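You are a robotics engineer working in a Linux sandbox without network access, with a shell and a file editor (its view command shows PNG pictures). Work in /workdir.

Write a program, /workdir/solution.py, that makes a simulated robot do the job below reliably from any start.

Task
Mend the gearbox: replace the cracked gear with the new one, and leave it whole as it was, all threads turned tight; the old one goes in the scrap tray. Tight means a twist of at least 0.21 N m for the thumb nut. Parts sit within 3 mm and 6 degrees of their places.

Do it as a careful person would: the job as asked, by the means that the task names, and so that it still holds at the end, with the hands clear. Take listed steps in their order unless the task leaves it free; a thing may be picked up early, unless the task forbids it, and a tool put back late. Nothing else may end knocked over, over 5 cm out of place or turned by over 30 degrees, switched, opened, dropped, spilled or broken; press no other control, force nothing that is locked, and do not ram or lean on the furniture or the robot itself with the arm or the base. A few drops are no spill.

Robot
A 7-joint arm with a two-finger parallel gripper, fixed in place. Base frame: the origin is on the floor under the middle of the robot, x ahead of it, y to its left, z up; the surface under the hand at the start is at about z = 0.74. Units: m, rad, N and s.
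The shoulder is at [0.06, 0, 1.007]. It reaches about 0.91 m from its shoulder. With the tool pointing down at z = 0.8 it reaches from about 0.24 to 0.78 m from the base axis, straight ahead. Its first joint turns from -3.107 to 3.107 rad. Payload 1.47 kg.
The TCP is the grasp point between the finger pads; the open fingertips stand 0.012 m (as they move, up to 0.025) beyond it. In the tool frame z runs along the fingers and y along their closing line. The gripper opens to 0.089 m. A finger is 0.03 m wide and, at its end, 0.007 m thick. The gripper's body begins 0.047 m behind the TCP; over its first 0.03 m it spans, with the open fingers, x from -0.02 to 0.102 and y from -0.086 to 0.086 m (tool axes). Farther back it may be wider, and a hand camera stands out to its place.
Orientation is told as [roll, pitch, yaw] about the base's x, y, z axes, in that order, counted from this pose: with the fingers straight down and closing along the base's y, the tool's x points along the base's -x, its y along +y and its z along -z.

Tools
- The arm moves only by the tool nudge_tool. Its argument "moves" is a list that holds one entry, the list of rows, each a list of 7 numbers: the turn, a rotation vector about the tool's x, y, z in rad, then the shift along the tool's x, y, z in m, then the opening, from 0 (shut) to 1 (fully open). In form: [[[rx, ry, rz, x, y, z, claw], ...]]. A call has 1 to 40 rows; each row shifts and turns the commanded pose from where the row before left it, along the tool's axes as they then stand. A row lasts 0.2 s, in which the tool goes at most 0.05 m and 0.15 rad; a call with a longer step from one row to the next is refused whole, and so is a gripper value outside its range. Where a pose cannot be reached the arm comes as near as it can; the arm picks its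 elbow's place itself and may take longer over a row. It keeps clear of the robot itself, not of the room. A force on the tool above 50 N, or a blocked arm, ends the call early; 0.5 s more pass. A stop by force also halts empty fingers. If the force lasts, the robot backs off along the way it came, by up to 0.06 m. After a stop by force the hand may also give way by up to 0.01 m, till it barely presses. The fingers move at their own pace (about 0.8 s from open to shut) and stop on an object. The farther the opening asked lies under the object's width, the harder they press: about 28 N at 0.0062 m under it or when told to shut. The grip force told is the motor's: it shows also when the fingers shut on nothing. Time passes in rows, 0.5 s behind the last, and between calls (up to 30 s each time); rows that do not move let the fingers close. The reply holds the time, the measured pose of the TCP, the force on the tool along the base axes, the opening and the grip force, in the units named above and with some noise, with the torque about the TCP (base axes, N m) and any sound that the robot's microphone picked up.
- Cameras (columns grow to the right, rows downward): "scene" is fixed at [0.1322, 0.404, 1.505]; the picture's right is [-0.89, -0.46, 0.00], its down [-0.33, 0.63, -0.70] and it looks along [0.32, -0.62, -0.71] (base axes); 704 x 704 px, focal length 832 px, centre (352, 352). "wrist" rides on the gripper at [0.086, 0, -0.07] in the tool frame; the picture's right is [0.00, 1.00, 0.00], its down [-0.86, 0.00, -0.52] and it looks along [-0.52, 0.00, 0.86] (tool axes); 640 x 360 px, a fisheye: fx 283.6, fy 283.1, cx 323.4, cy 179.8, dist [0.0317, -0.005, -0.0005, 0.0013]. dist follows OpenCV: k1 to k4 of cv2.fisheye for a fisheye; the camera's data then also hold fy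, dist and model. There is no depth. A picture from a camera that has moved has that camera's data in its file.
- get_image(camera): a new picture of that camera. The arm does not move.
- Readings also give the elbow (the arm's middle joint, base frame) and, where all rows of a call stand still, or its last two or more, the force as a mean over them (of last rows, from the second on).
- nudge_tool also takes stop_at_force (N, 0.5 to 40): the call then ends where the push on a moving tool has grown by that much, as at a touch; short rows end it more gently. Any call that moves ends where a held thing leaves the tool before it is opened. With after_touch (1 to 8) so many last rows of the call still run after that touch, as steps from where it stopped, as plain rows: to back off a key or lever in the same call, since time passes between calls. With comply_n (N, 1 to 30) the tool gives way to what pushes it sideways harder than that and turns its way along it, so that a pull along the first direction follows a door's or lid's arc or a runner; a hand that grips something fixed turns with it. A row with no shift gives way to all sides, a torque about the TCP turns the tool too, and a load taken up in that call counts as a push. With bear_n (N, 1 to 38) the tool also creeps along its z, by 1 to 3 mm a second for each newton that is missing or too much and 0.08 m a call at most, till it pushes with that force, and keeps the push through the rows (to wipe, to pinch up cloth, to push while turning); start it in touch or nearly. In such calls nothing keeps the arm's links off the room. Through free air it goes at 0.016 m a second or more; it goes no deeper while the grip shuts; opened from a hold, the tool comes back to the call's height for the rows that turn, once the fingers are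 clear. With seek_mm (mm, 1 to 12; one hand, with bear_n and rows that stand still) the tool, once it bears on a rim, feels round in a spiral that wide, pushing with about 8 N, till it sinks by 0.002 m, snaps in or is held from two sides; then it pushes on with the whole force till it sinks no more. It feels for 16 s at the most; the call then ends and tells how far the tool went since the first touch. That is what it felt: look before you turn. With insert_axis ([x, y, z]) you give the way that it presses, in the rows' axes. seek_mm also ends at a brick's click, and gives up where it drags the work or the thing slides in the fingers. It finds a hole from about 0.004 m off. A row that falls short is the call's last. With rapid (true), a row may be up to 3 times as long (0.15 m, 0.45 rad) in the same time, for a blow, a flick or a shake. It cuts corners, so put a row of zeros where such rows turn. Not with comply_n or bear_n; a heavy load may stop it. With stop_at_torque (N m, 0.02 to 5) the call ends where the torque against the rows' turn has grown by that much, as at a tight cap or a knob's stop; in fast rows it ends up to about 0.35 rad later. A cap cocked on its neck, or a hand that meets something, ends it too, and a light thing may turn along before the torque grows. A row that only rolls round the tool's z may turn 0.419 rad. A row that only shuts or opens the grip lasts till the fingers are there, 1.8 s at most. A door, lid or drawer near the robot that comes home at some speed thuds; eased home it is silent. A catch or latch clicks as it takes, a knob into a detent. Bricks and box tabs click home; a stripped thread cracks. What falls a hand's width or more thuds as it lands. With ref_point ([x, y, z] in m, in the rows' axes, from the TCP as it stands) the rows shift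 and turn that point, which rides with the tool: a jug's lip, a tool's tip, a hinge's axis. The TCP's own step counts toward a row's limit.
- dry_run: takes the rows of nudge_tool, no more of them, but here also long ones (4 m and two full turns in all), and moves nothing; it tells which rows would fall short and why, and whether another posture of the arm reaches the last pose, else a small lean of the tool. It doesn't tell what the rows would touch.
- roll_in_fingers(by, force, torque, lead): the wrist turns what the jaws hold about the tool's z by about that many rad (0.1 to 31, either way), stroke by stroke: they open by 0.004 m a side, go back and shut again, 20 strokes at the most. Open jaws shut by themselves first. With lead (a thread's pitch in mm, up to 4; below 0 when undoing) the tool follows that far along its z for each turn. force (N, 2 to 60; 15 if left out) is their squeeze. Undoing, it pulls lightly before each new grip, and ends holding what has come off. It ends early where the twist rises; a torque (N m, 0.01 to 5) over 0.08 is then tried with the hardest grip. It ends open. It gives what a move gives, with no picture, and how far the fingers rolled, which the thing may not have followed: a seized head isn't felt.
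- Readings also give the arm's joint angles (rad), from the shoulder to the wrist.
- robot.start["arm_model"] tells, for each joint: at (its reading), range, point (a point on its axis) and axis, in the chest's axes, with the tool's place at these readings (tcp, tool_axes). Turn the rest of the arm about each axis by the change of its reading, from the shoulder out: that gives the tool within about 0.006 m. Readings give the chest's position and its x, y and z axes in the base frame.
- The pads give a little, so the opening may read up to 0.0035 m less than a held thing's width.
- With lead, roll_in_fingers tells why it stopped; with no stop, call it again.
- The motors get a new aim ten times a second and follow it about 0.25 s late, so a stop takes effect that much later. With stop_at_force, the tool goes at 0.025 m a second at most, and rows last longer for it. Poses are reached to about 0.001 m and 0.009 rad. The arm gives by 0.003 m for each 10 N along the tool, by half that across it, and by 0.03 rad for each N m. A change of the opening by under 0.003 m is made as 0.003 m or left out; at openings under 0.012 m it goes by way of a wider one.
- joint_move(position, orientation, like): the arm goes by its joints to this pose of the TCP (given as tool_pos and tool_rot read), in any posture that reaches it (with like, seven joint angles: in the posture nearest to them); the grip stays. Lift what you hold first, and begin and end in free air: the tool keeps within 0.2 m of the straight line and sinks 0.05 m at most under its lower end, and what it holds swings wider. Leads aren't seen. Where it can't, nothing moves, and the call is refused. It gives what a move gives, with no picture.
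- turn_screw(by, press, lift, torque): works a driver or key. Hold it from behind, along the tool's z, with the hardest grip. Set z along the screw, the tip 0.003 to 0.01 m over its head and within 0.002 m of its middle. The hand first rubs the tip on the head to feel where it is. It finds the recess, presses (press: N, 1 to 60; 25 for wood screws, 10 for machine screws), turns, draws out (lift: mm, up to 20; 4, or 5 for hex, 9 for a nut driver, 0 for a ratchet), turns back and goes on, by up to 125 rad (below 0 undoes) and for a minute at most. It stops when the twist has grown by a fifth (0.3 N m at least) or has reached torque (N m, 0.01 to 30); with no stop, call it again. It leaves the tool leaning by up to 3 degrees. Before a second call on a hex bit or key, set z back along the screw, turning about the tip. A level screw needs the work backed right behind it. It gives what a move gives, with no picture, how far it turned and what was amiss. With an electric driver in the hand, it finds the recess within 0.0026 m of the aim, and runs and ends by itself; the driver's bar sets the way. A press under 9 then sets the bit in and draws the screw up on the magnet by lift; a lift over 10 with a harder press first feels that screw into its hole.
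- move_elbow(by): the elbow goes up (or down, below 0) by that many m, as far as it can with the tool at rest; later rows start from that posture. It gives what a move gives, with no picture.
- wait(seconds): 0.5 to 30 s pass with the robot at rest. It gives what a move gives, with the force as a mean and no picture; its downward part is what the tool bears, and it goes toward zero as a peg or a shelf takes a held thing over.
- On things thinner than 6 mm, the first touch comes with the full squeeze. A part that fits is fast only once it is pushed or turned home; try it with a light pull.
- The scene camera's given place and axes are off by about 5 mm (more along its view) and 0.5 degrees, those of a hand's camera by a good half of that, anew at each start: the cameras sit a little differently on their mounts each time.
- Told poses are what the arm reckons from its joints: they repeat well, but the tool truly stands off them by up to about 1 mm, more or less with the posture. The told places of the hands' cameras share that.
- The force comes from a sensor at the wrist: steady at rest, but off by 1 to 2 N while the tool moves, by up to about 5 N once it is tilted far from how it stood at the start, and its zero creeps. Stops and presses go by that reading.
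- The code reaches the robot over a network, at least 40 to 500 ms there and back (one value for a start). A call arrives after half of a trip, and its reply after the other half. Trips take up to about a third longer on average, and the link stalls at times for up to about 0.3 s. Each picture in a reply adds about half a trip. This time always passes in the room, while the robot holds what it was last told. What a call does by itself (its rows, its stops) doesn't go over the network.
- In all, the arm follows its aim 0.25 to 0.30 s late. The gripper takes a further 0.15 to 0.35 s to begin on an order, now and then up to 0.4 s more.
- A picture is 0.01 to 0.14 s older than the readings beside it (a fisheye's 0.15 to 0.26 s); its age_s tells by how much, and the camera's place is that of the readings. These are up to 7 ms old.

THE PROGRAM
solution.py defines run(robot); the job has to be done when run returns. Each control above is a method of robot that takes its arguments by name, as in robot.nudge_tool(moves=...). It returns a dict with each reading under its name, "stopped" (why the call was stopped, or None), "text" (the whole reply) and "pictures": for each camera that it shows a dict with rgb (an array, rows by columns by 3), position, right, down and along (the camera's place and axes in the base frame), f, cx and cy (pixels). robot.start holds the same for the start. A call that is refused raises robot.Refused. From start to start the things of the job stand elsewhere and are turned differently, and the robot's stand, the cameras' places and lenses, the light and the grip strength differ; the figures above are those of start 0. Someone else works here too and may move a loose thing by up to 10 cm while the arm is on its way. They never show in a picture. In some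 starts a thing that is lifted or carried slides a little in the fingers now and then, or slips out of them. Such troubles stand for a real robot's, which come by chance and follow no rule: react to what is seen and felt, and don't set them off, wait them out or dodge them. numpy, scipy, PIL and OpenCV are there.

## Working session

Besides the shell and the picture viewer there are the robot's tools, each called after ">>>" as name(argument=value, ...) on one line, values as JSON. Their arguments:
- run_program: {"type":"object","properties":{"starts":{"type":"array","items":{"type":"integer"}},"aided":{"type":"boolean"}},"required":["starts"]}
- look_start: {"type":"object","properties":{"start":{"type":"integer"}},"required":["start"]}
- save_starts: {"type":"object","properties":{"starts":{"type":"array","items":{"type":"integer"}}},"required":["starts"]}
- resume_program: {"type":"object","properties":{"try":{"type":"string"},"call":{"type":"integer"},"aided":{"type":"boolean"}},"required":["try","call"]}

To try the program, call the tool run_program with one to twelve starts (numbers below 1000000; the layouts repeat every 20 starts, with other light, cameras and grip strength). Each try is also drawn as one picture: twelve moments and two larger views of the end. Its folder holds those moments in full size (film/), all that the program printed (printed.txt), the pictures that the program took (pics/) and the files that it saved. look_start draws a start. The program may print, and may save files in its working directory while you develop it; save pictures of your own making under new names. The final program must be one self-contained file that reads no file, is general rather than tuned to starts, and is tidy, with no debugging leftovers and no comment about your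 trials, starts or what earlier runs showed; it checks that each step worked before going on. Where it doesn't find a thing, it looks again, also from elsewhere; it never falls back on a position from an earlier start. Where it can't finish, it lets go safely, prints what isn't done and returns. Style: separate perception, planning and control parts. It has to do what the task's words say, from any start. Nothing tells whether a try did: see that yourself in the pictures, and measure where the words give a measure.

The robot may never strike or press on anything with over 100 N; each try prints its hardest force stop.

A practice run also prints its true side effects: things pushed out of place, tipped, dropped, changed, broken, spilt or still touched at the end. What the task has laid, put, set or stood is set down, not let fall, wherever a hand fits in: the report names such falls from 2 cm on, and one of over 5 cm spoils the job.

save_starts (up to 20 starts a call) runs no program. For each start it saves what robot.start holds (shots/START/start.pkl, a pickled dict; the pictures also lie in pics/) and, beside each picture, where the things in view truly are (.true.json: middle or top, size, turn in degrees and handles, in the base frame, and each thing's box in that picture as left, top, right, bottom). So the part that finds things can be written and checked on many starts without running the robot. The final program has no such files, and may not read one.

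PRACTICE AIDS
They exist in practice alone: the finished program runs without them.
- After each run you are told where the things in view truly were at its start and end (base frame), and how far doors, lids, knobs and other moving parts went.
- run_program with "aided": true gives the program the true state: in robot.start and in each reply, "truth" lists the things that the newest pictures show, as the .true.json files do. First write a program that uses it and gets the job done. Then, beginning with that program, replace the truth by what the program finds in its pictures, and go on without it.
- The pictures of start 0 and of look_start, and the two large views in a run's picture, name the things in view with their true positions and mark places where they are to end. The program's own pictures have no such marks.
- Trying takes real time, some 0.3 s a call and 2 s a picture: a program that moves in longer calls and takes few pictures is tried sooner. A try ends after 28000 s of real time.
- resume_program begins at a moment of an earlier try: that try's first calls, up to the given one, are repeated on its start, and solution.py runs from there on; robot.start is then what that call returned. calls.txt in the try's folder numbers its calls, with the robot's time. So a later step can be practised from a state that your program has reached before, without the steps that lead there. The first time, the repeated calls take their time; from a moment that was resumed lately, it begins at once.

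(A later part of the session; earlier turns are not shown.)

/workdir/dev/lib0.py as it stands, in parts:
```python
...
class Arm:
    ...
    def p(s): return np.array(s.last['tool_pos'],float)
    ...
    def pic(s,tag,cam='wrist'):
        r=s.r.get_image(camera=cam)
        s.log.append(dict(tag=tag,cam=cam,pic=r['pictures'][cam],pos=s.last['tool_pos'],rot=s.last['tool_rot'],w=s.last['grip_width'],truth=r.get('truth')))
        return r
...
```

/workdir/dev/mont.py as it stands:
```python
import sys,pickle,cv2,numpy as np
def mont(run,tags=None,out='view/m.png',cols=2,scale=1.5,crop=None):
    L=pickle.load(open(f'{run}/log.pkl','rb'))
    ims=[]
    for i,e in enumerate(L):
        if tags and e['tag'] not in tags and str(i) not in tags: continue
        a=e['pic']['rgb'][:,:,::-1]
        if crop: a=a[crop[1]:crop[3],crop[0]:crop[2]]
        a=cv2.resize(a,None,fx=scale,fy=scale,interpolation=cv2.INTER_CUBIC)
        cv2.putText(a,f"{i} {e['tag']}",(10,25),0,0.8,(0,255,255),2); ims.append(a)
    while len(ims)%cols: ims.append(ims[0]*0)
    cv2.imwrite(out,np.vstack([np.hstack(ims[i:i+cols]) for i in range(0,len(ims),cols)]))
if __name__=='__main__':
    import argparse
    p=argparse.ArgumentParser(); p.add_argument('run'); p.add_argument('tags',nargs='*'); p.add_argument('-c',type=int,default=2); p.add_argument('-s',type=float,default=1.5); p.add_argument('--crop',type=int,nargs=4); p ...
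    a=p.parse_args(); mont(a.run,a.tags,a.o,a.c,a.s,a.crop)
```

View /workdir/view/a.png

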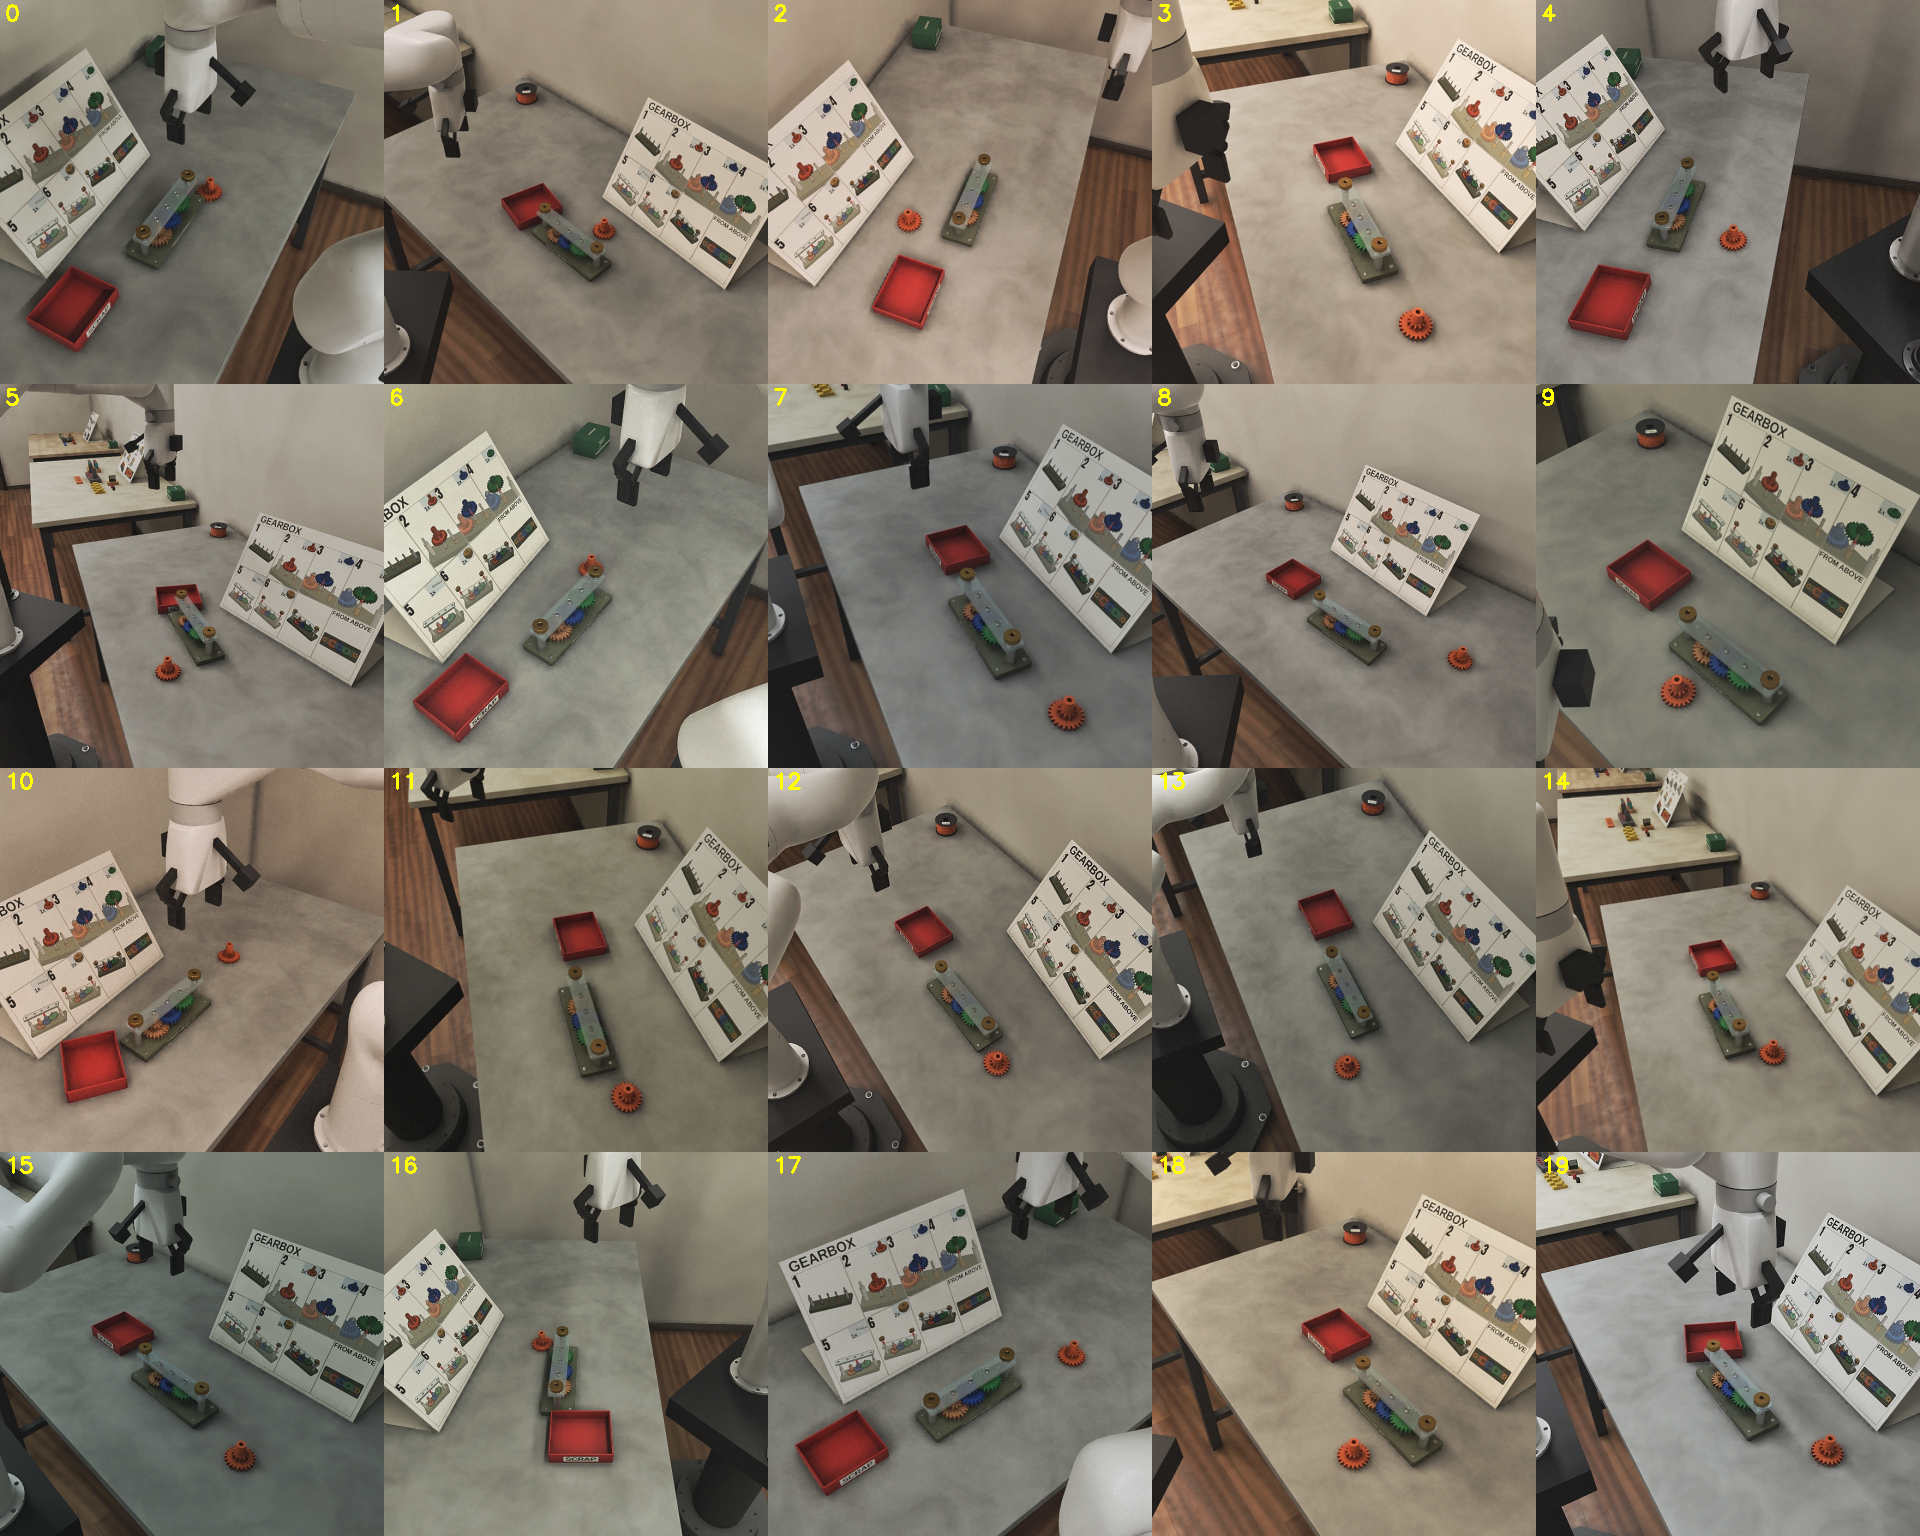

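View /workdir/view/b.png

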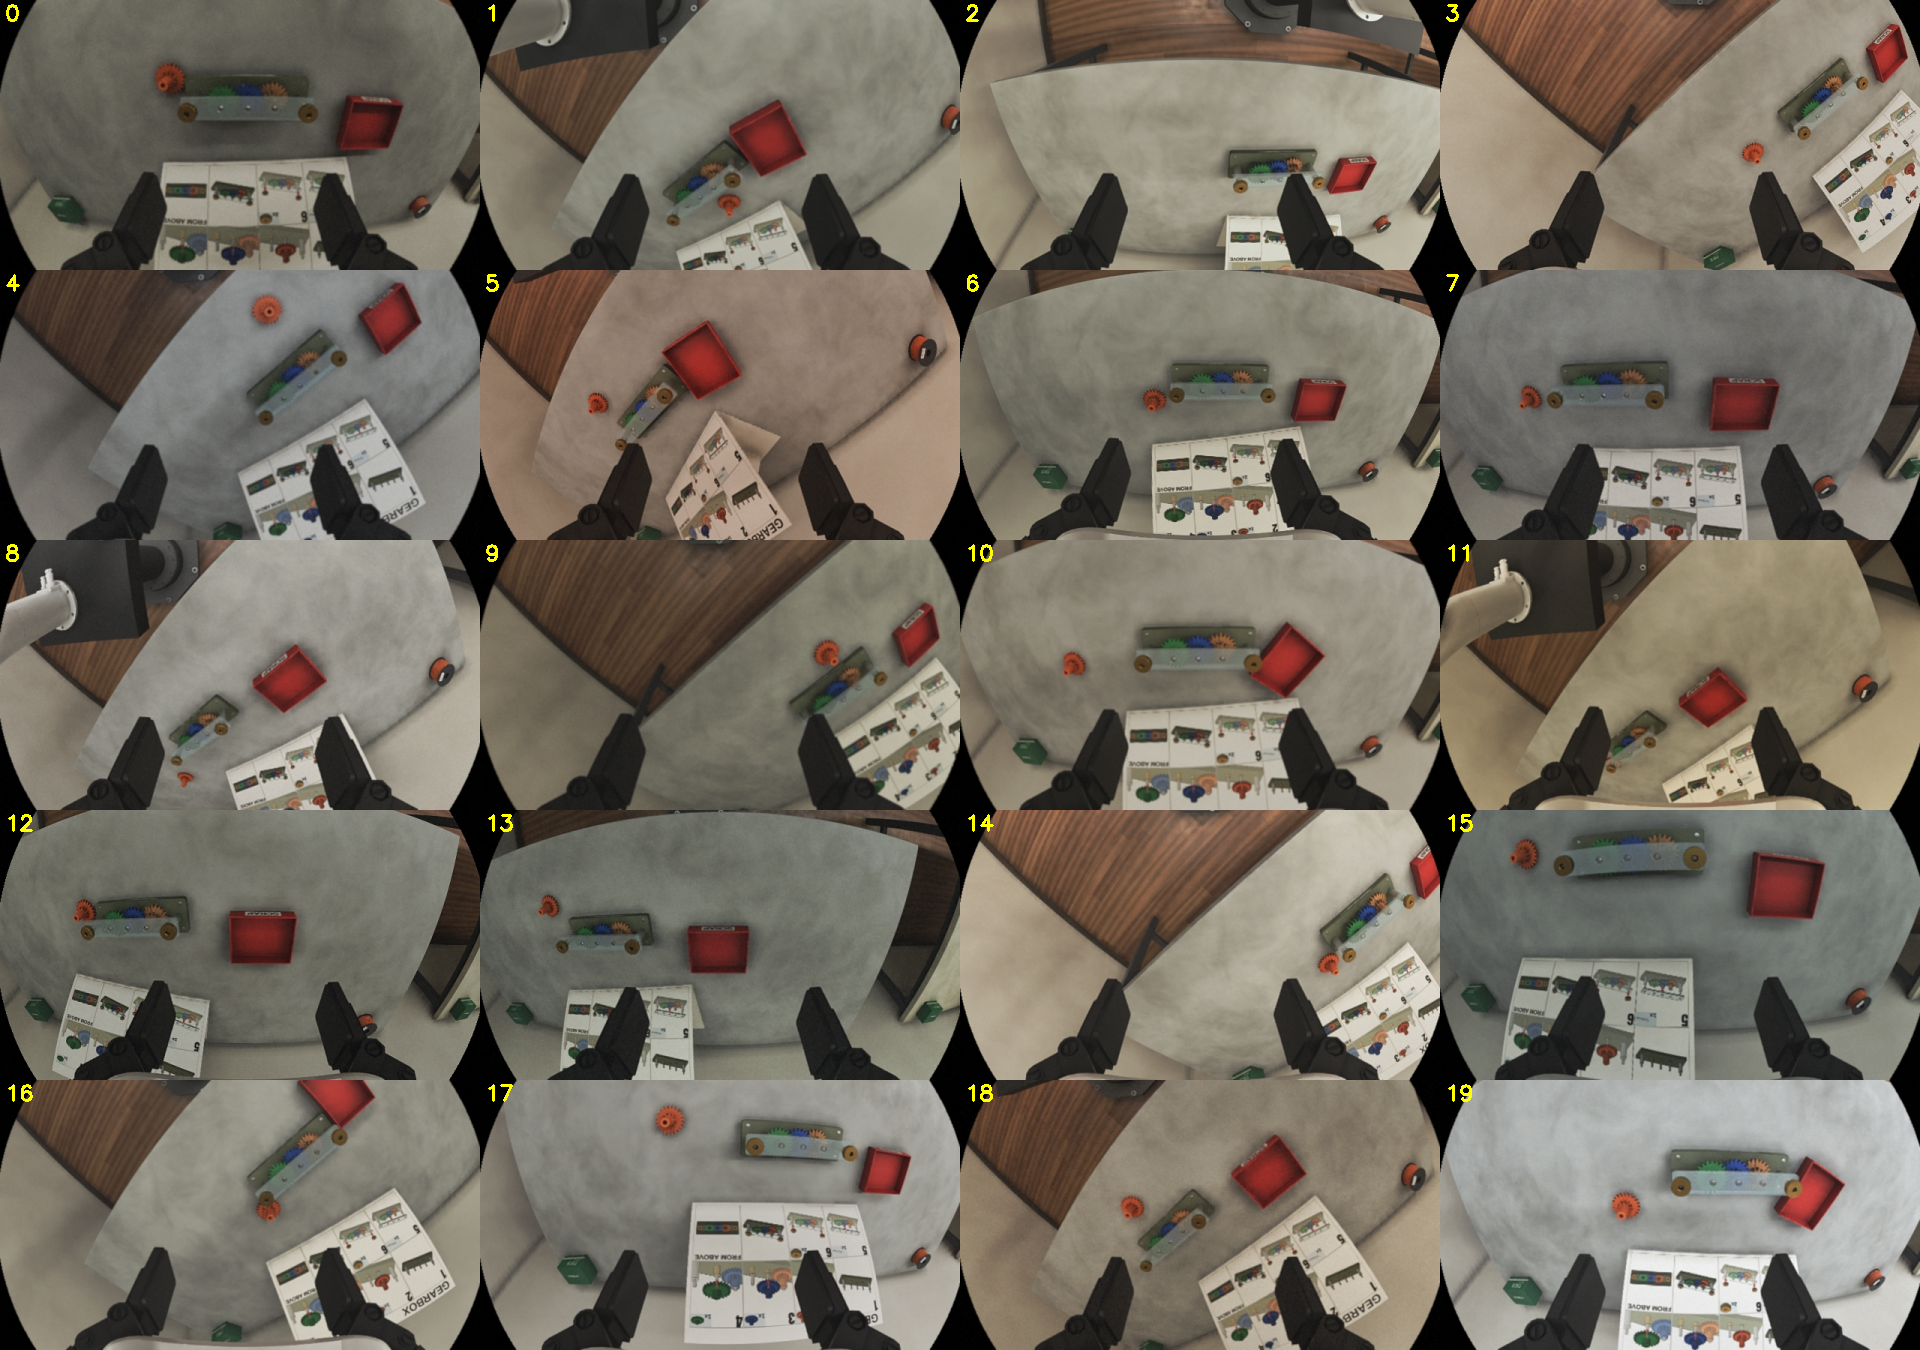

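```bash
cd /workdir && python - <<'E'
import pickle
for r in ['002','003','004','005','006','007','008','009']:
    try:
        L=pickle.load(open(f'runs/{r}_start0/log.pkl','rb'))
        print(r,[e['tag'] for e in L])
    except Exception as e: print(r,e)
E
python dev/mont.py runs/005_start0 -c 4 -s 0.75 -o view/a.png
```

```text
002 ['a', 'b', 'nut0', 'nut0b', 'mid', 'side', 'new', 'pre', 'shut', 'w0.4', 'w0.3', 'w0.2', 'w0.1', 'w0', 'w0.7', 'w1']
003 ['pre', 'roll0', 'roll1', 'roll2', 'roll3', 'roll4', 'up', 'up2']
004 ['thumb nut', 'thumb nut', 'thumb nut', 'thumb nut', 'thumb nut', 'thumb nut', 'thumb nut', 'thumb nut', 'thumb nut', 'thumb nut', 'thumb nut', 'thumb nut', 'thumb nut', 'thumb nut', 'thumb nut', 'thumb nut', 'thumb nut', 'thumb nut', 'cover', 'cover0']
005 ['cover', 'coverheld', 'coverup', 'coverup2', 'coverdown', 'coverdown2', 'gears', 'gears2', 'green gear above', 'green gear held', 'green gear up', 'green gear down', 'after green gear', 'blue gear above', 'blue gear held', 'blue gear up', 'blue gear down', 'after blue gear', 'cracked gear above', 'cracked gear held', 'cracked gear up', 'cracked gear down', 'after cracked gear']
006 ['new gear above', 'new gear up', 'new gear over', 'new gear in', 'new gear done', 'blue gear above', 'blue gear up', 'blue gear over', 'blue gear in', 'blue gear twist', 'blue gear twist', 'blue gear twist', 'blue gear done', 'green gear above', 'green gear up', 'green gear over', 'green gear in', 'green gear twist', 'green gear done', 'cover over', 'cover in', 'cover done']
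007 ['above', 'over', 'on', 'turn', 'turn', 'turn', 'turn', 'turn', 'turn', 'turn', 'tight', 'tight', 'tight', 'tight', 'tight', 'tight', 'tight', 'tight', 'done', 'above', 'over', 'on', 'turn', 'turn', 'turn', 'turn', 'turn', 'turn', 'turn', 'tight', 'tight', 'tight', 'done']
008 ['tight', 'tight', 'tight', 'tight', 'tight', 'tight', 'tight', 'tight', 'tight', 'tight', 'tight', 'roll', 'roll', 'roll', 'undo', 'undo', 'undo', 'undo', 'undo', 'undo', 'undo', 'undo', 'undo', 'undo']
009 ['look', 'new gear grasp', 'new gear', 'new gear', 'new gear', 'new gear', 'new gear', 'new gear', 'new gear', 'look', 'look', 'blue gear grasp', 'blue gear', 'new gear', 'blue gear', 'new gear', 'blue gear', 'new gear', 'blue gear', 'new gear', 'blue gear', 'new gear', 'blue gear', 'new gear', 'blue gear', 'new gear', 'blue gear', 'new gear', 'blue gear', 'new gear']
```

View /workdir/view/a.png

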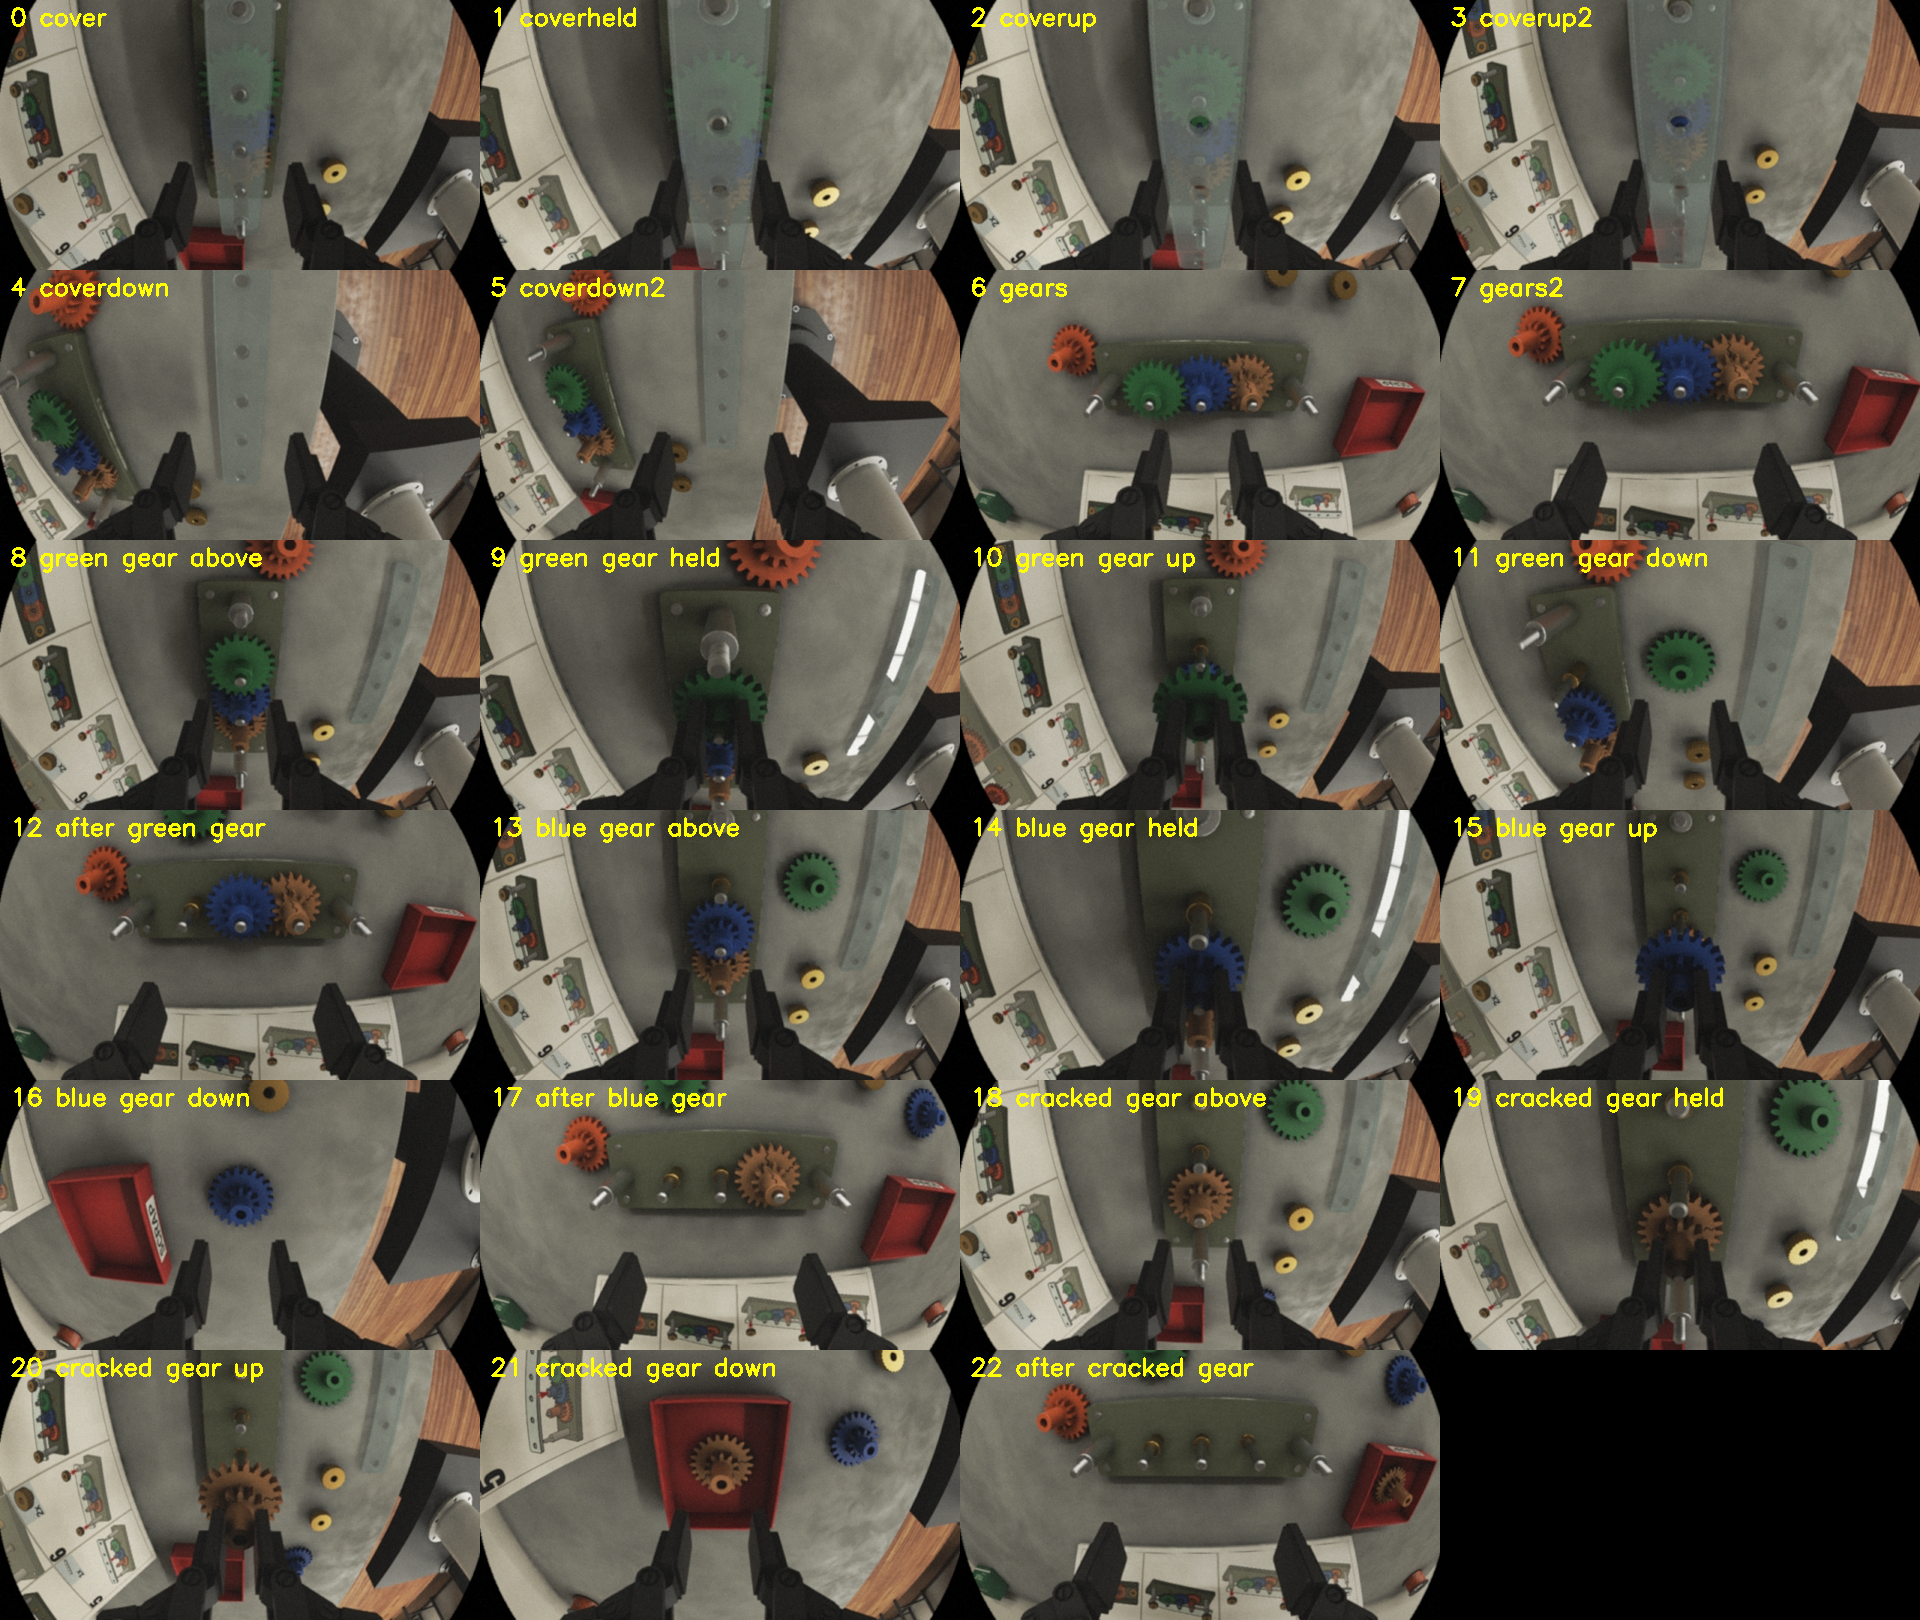

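```bash
cd /workdir && cat > dev/cam.py <<'E'
import numpy as np, cv2, pickle, json
class V:
    def __init__(s,pic):
        s.pic=pic; s.rgb=pic['rgb']; s.o=np.array(pic['position'],float)
        A=np.array([pic['right'],pic['down'],pic['along']],float).T
        u,_,vt=np.linalg.svd(A); s.A=u@vt
        s.f=np.array([pic['f'],pic.get('fy',pic['f'])]); s.c=np.array([pic['cx'],pic['cy']])
        s.k=np.array(pic['dist']) if pic.get('model')=='fisheye' else None
    def px(s,P):
        q=(np.asarray(P,float)-s.o)@s.A
        if s.k is None: return q[...,:2]/q[...,2:]*s.f+s.c
        r=np.hypot(q[...,0],q[...,1])+1e-12; t=np.arctan2(r,q[...,2]); t2=t*t
        d=t*(1+t2*(s.k[0]+t2*(s.k[1]+t2*(s.k[2]+t2*s.k[3]))))
        return q[...,:2]*(d/r)[...,None]*s.f+s.c
    def ortho(s,c,z,half,res,img=None):
        g=np.arange(-half,half,res); X,Y=np.meshgrid(c[0]+g,c[1]+g)
        m=s.px(np.stack([X,Y,X*0+z],-1)).astype(np.float32)
        return cv2.remap(s.rgb if img is None else img,m[...,0],m[...,1],cv2.INTER_CUBIC)
def things(tr,name):
    T=tr['things'] if isinstance(tr,dict) else tr
    return [t for t in T if t['name']==name and 'centre' in t]
def log(r): return pickle.load(open(f'runs/{r}/log.pkl','rb'))
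E
python - <<'E'
import sys; sys.path.insert(0,'dev')
from cam import *
L=log('010_start1'); p=L[0]['pic']; print({k:v for k,v in p.items() if k!='rgb'})
print({k:v for k,v in L[2]['pic'].items() if k!='rgb'})
rows=[]
for s in [1,5,15,8]:
    L=log(f'010_start{s}'); ims=[]
    for e in L:
        if e['tag'] in('v4','v5','v7','v8','grip','v3'):
            v=V(e['pic']); n=min(things(e['truth'],'thumb nut'),key=lambda t:np.linalg.norm(np.array(t['centre'])-e['pos']))
            c=v.px([*n['centre'][:2],0.827]).astype(int)
            a=v.rgb[c[1]-52:c[1]+52,c[0]-52:c[0]+52,::-1]
            ims.append(cv2.resize(a,(312,312),interpolation=cv2.INTER_CUBIC))
    rows.append(np.hstack(ims))
cv2.imwrite('view/a.png',np.vstack(rows))
L=log('005_start0'); ims=[]
for i,name,z in [(11,'green gear',0.748),(16,'blue gear',0.748),(21,'cracked gear',0.752),(8,'green gear',0.785)]:
    e=L[i]; v=V(e['pic']); t=things(e['truth'],name)[0]; print(t)
    ims.append(v.ortho(t['centre'],z,0.048,0.0002)[:,:,::-1])
ims2=[]
for s in [1,10,4,8]:
    e=log(f'010_start{s}')[-1]; v=V(e['pic']); t=things(e['truth'],'new gear')[0]
    ims2.append(v.ortho(t['centre'],0.748,0.048,0.0002)[:,:,::-1])
cv2.imwrite('view/b.png',np.clip(np.vstack([np.hstack(ims),np.hstack(ims2)])*1.5,0,255).astype(np.uint8))
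E
```

```text
{'position': array([0.3634, 0.1415, 1.1294]), 'right': array([-9.773e-01,  2.118e-01, -4.000e-04]), 'down': array([0.1809, 0.8354, 0.5191]), 'along': array([ 0.1103,  0.5073, -0.8548]), 'f': 283.6, 'cx': 323.4, 'cy': 179.8, 'fy': 283.1, 'dist': array([ 0.0317, -0.005 , -0.0005,  0.0013]), 'model': 'fisheye', 'age_s': 0.228}
{'position': array([ 0.4912, -0.5862,  1.7313]), 'right': array([0.9995, 0.0303, 0.    ]), 'down': array([ 0.02  , -0.6602, -0.7508]), 'along': array([-0.0228,  0.7505, -0.6605]), 'f': 967.1, 'cx': 352.0, 'cy': 352.0, 'age_s': 0.042}
{'name': 'green gear', 'centre': [0.39, -0.201, 0.752], 'size': [0.059, 0.06, 0.024], 'yaw': -90.0, 'tilt': 0, 'foot_top_z': [0.74, 0.764]}
{'name': 'blue gear', 'centre': [0.39, 0.07, 0.757], 'size': [0.059, 0.06, 0.034], 'yaw': -90.0, 'tilt': 0, 'foot_top_z': [0.74, 0.774]}
{'name': 'cracked gear', 'centre': [0.527, 0.099, 0.766], 'size': [0.059, 0.06, 0.044], 'yaw': -90.0, 'tilt': 0, 'foot_top_z': [0.744, 0.788]}
{'name': 'green gear', 'centre': [0.478, -0.202, 0.789], 'size': [0.059, 0.06, 0.024], 'yaw': -90.0, 'tilt': 0, 'foot_top_z': [0.777, 0.801]}
```

View /workdir/view/a.png

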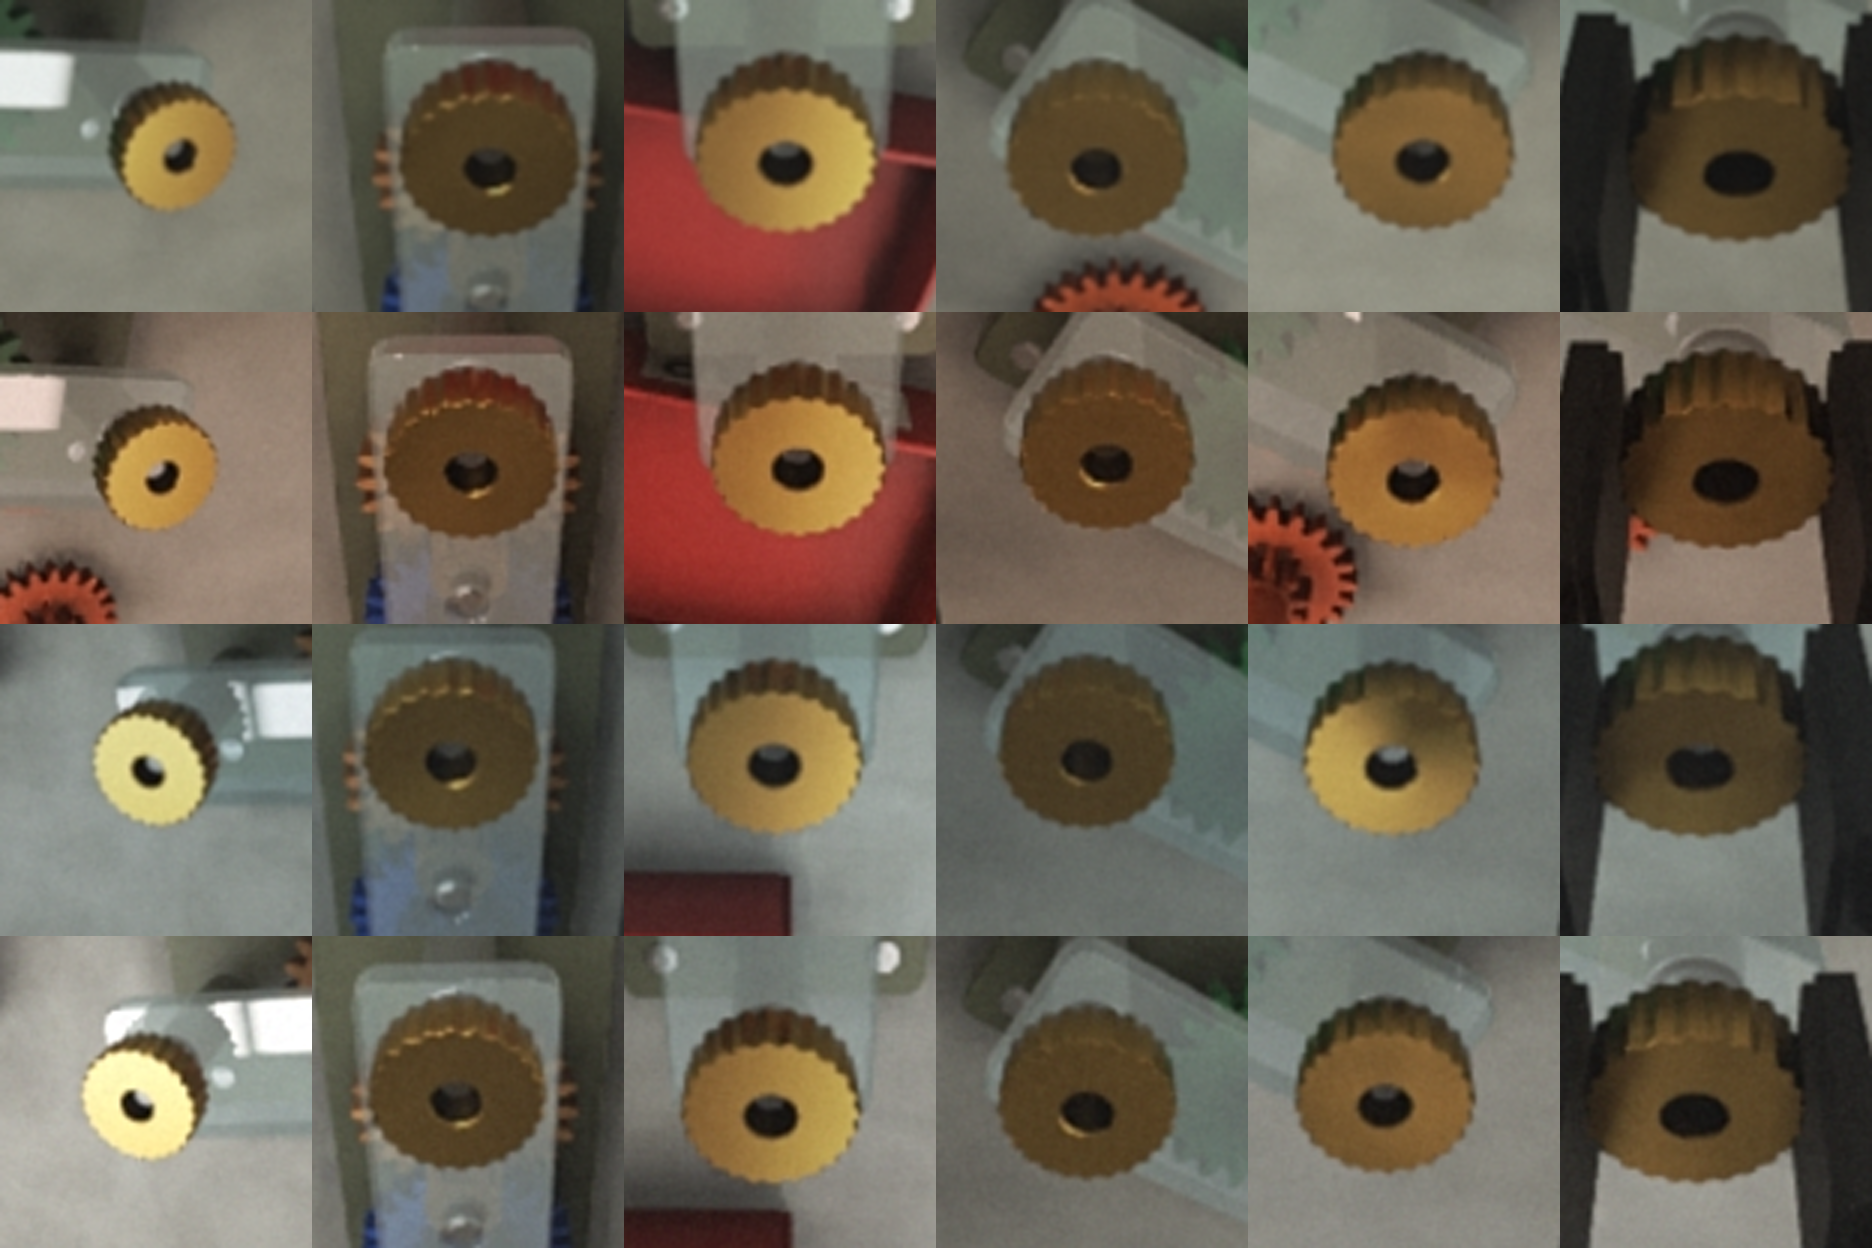

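View /workdir/view/b.png

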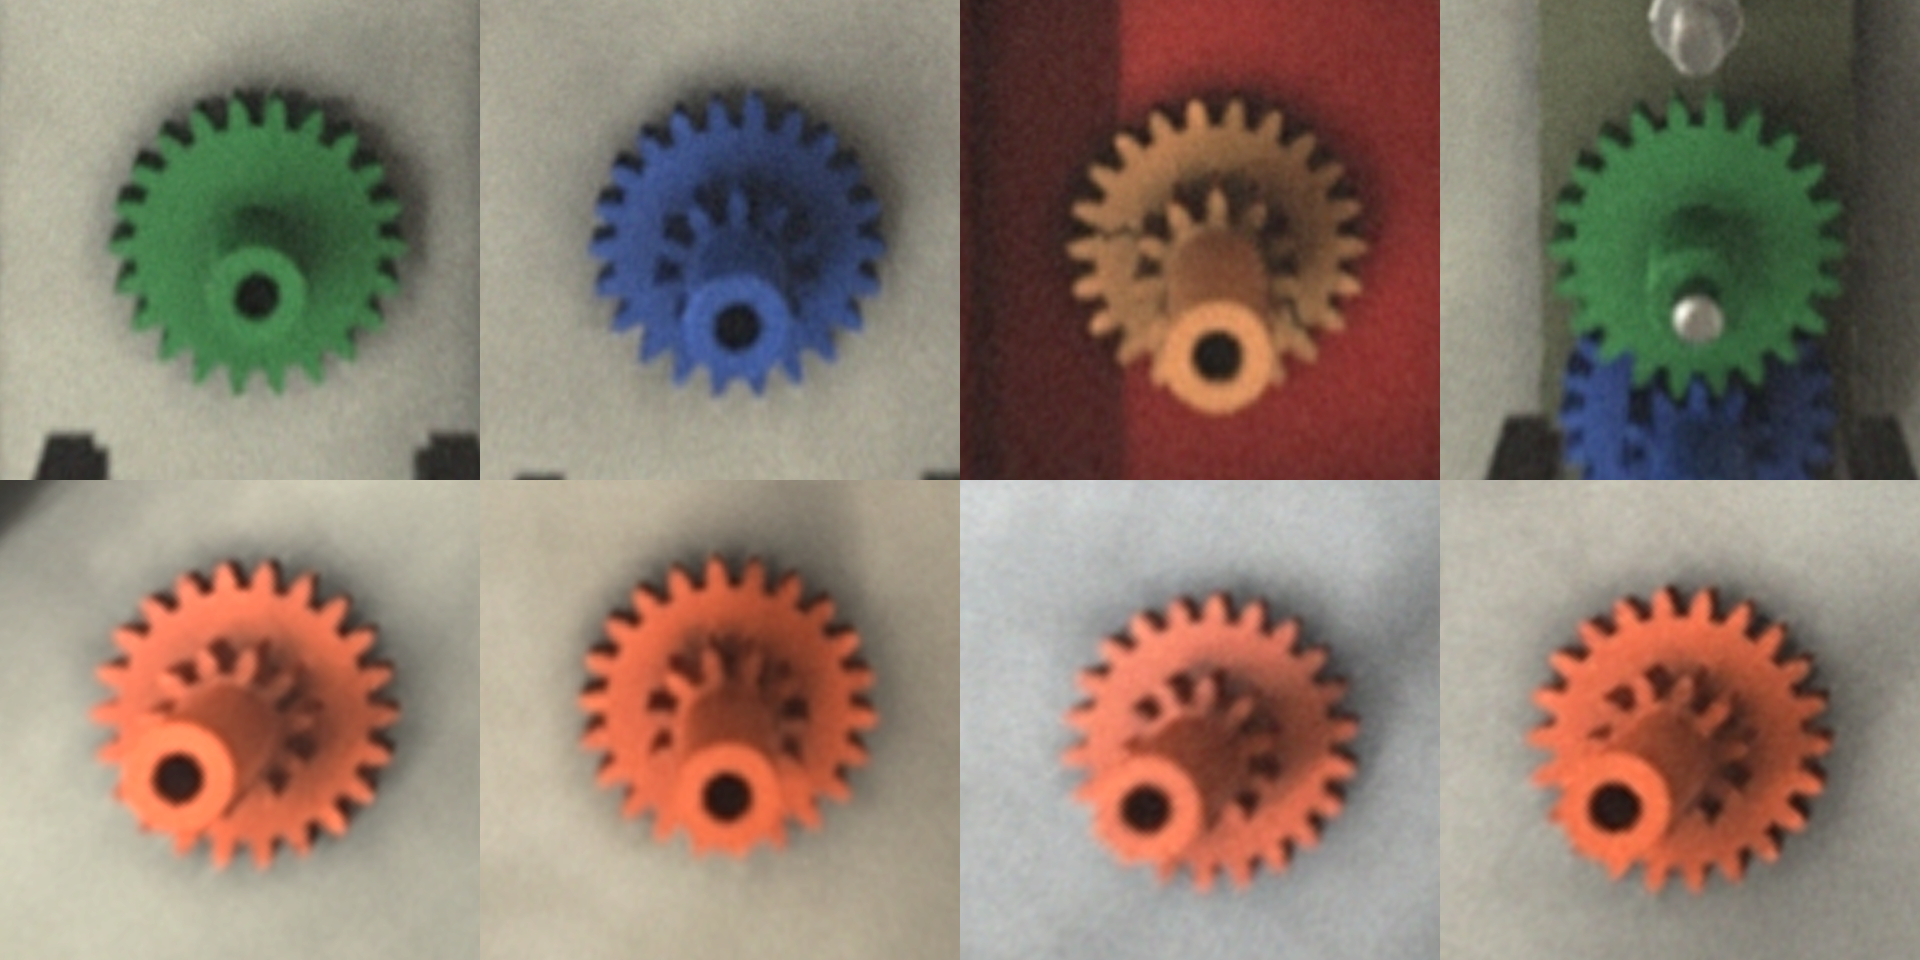

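```bash
cd /workdir && cat > dev/colstat.py <<'E'
import sys; sys.path.insert(0,'dev')
from cam import *
import collections
def wb(rgb):
    a=cv2.resize(rgb,None,fx=0.25,fy=0.25,interpolation=cv2.INTER_AREA).reshape(-1,3).astype(np.float32)
    a=a[(a.min(1)>45)&(a.max(1)<235)]
    q=np.log(a[:,[0,2]]/a[:,[1]]); k=np.abs(q).max(1)<0.3
    m=np.median(q[k],0)
    for r in (0.1,0.05,0.04,0.04):
        k=np.linalg.norm(q-m,axis=1)<r; m=q[k].mean(0)
    return np.median(a[k],0)
S=collections.defaultdict(list)
def add(pic,tr,lab):
    v=V(pic); g=wb(v.rgb); im=cv2.GaussianBlur(v.rgb.astype(np.float32),(0,0),0.8)/g
    a=np.linspace(0,6.28,24); ring=np.c_[np.cos(a),np.sin(a),0*a]
    for name,r,dz in [('new gear',0.021,0.008),('thumb nut',0.009,0.017),('scrap tray',0.03,0.004),('green gear',0.021,0.008),('blue gear',0.021,0.008),('cracked gear',0.021,0.008)]:
        for t in things(tr,name):
            P=np.array([*t['centre'][:2],t['foot_top_z'][0]+dz])+r*ring
            p=v.px(P).round().astype(int)
            if p.min()<0 or p[:,0].max()>=im.shape[1] or p[:,1].max()>=im.shape[0]: continue
            c=im[p[:,1],p[:,0]]
            hsv=cv2.cvtColor(c[None].astype(np.float32),cv2.COLOR_RGB2HSV)[0]
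            hsv[:,0]=(hsv[:,0]+60)%360-60
            k=(hsv[:,1]>0.3)&(hsv[:,2]>0.3)
            if k.sum()>12: S[name,lab].append(np.median(hsv[k],0))
    S['gain',lab].append(g)
for s in range(20):
    d=pickle.load(open(f'shots/{s}/start.pkl','rb'))
    for cam in('scene','wrist'): add(d['pictures'][cam],json.load(open(f'shots/{s}/pics/000_{cam}.true.json')),cam)
for r in [f'010_start{s}' for s in (1,2,4,5,8,10,15,16)]+['005_start0','006_start0','007_start0']:
    for e in log(r):
        if e['cam']=='wrist': add(e['pic'],e['truth'],'close')
np.set_printoptions(precision=2,suppress=True,linewidth=200)
for k in sorted(S):
    a=np.array(S[k]); print(k,len(a),*[np.percentile(a[:,i],[0,5,50,95,100]) for i in range(3)])
for s in (1,5,15): print([wb(e['pic']['rgb']).round().tolist() for e in log(f'010_start{s}') if e['cam']=='wrist'])
E
python dev/colstat.py
```

```text
('blue gear', 'close') 41 [ 35.01 225.06 226.52 227.51 227.96] [0.42 0.45 0.55 0.61 0.63] [0.47 0.59 0.74 0.82 0.89]
('blue gear', 'scene') 2 [225.29 225.3  225.45 225.6  225.61] [0.58 0.58 0.59 0.6  0.6 ] [0.55 0.56 0.63 0.71 0.72]
('blue gear', 'wrist') 2 [224.45 224.46 224.58 224.69 224.71] [0.61 0.61 0.62 0.62 0.62] [0.71 0.71 0.72 0.73 0.73]
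('cracked gear', 'close') 49 [ 17.95  19.86  22.9   35.95 227.16] [0.37 0.41 0.45 0.54 0.59] [0.53 0.56 0.79 0.98 0.99]
('cracked gear', 'scene') 7 [ 22.41  22.43  24.03 164.94 225.13] [0.43 0.43 0.47 0.48 0.49] [0.46 0.5  0.74 0.83 0.84]
('cracked gear', 'wrist') 5 [22.07 22.24 23.57 25.9  26.42] [0.46 0.46 0.46 0.48 0.48] [0.71 0.72 0.79 0.88 0.89]
('gain', 'close') 158 [ 88.    97.85 116.   156.   171.  ] [ 86.    95.85 114.5  148.15 166.5 ] [ 78.    86.   104.   137.15 150.  ]
('gain', 'scene') 20 [ 92.   109.1  138.   162.85 179.  ] [100.   108.55 134.5  160.15 163.  ] [ 95.    98.8  118.5  144.65 157.  ]
('gain', 'wrist') 20 [ 98.   104.65 139.   171.2  175.  ] [ 96.  109.3 134.  164.7 178. ] [ 86.  101.2 119.5 147.5 176. ]
('green gear', 'close') 26 [ 34.9  135.22 137.26 138.51 138.63] [0.33 0.35 0.38 0.47 0.47] [0.62 0.63 0.78 0.92 0.97]
('green gear', 'scene') 1 [138.47 138.47 138.47 138.47 138.47] [0.47 0.47 0.47 0.47 0.47] [0.64 0.64 0.64 0.64 0.64]
('new gear', 'close') 94 [10.27 11.22 12.24 12.96 33.05] [0.52 0.57 0.65 0.7  0.71] [0.76 0.83 1.06 1.4  1.41]
('new gear', 'scene') 19 [10.59 10.82 11.85 13.13 13.25] [0.58 0.59 0.65 0.68 0.69] [0.68 0.75 0.9  1.09 1.25]
('new gear', 'wrist') 18 [11.29 11.38 12.18 13.   13.37] [0.62 0.63 0.66 0.69 0.69] [0.83 0.83 1.   1.16 1.17]
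('scrap tray', 'close') 78 [-2.4  -1.66  0.25 13.34 25.27] [0.4  0.4  0.58 0.67 0.69] [0.46 0.5  1.02 1.27 1.36]
('scrap tray', 'scene') 13 [-1.74 -1.47 -0.48  0.74  0.92] [0.57 0.59 0.65 0.68 0.69] [0.8  0.86 0.99 1.18 1.18]
('scrap tray', 'wrist') 12 [-1.21 -1.09 -0.15  0.83  0.84] [0.64 0.64 0.67 0.68 0.68] [0.89 0.9  0.96 1.12 1.15]
('thumb nut', 'close') 207 [-1.04 31.54 35.65 48.03 54.39] [0.36 0.4  0.51 0.56 0.59] [0.5  0.56 0.91 1.81 2.18]
('thumb nut', 'scene') 30 [16.03 31.57 34.62 35.99 36.33] [0.43 0.46 0.5  0.53 0.54] [0.53 0.56 0.66 0.81 0.9 ]
('thumb nut', 'wrist') 38 [31.35 31.9  34.09 35.36 36.2 ] [0.44 0.46 0.49 0.54 0.55] [0.52 0.55 0.63 0.86 0.9 ]
[[139.0, 138.0, 124.0], [138.0, 136.0, 123.0], [132.0, 131.0, 117.0], [126.0, 124.0, 111.0], [140.0, 139.0, 125.0], [139.0, 138.0, 124.0], [146.0, 145.0, 130.0], [126.0, 124.0, 112.0], [109.0, 107.0, 96.0], [142.0, 140.0, 126.0]]
[[148.0, 128.0, 113.0], [159.0, 138.0, 122.0], [154.0, 134.0, 118.0], [147.0, 127.0, 112.0], [159.0, 138.0, 122.0], [148.0, 128.0, 113.0], [141.0, 123.0, 107.0], [138.0, 119.0, 102.0], [128.0, 110.0, 95.0], [147.0, 127.0, 112.0]]
[[124.0, 131.0, 125.0], [118.0, 124.0, 119.0], [108.0, 113.0, 108.0], [114.0, 120.0, 115.0], [127.0, 133.0, 128.0], [126.0, 133.0, 127.0], [111.0, 117.0, 112.0], [102.0, 107.0, 102.0], [100.0, 104.0, 100.0], [123.0, 129.0, 124.0]]
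```

```bash
cd /workdir && python - <<'E'
import sys; sys.path.insert(0,'dev')
from cam import *
ims=[]
def crop(e): 
    a=e['pic']['rgb'][150:360,200:450,::-1].astype(np.float32)
    return cv2.resize(np.clip(255*(a/160)**0.7,0,255).astype(np.uint8),None,fx=1.9,fy=1.9,interpolation=cv2.INTER_CUBIC)
L=log('005_start0'); M=log('006_start0'); N=log('007_start0'); K=log('004_start0')
ims=[crop(e) for e in [L[9],L[10],L[14],L[15],L[20],M[1],M[2],M[3],M[7],M[15],N[1],N[2]]]
cv2.imwrite('view/a.png',np.vstack([np.hstack(ims[i:i+4]) for i in range(0,12,4)]))
E
```

```text
(no output)
```

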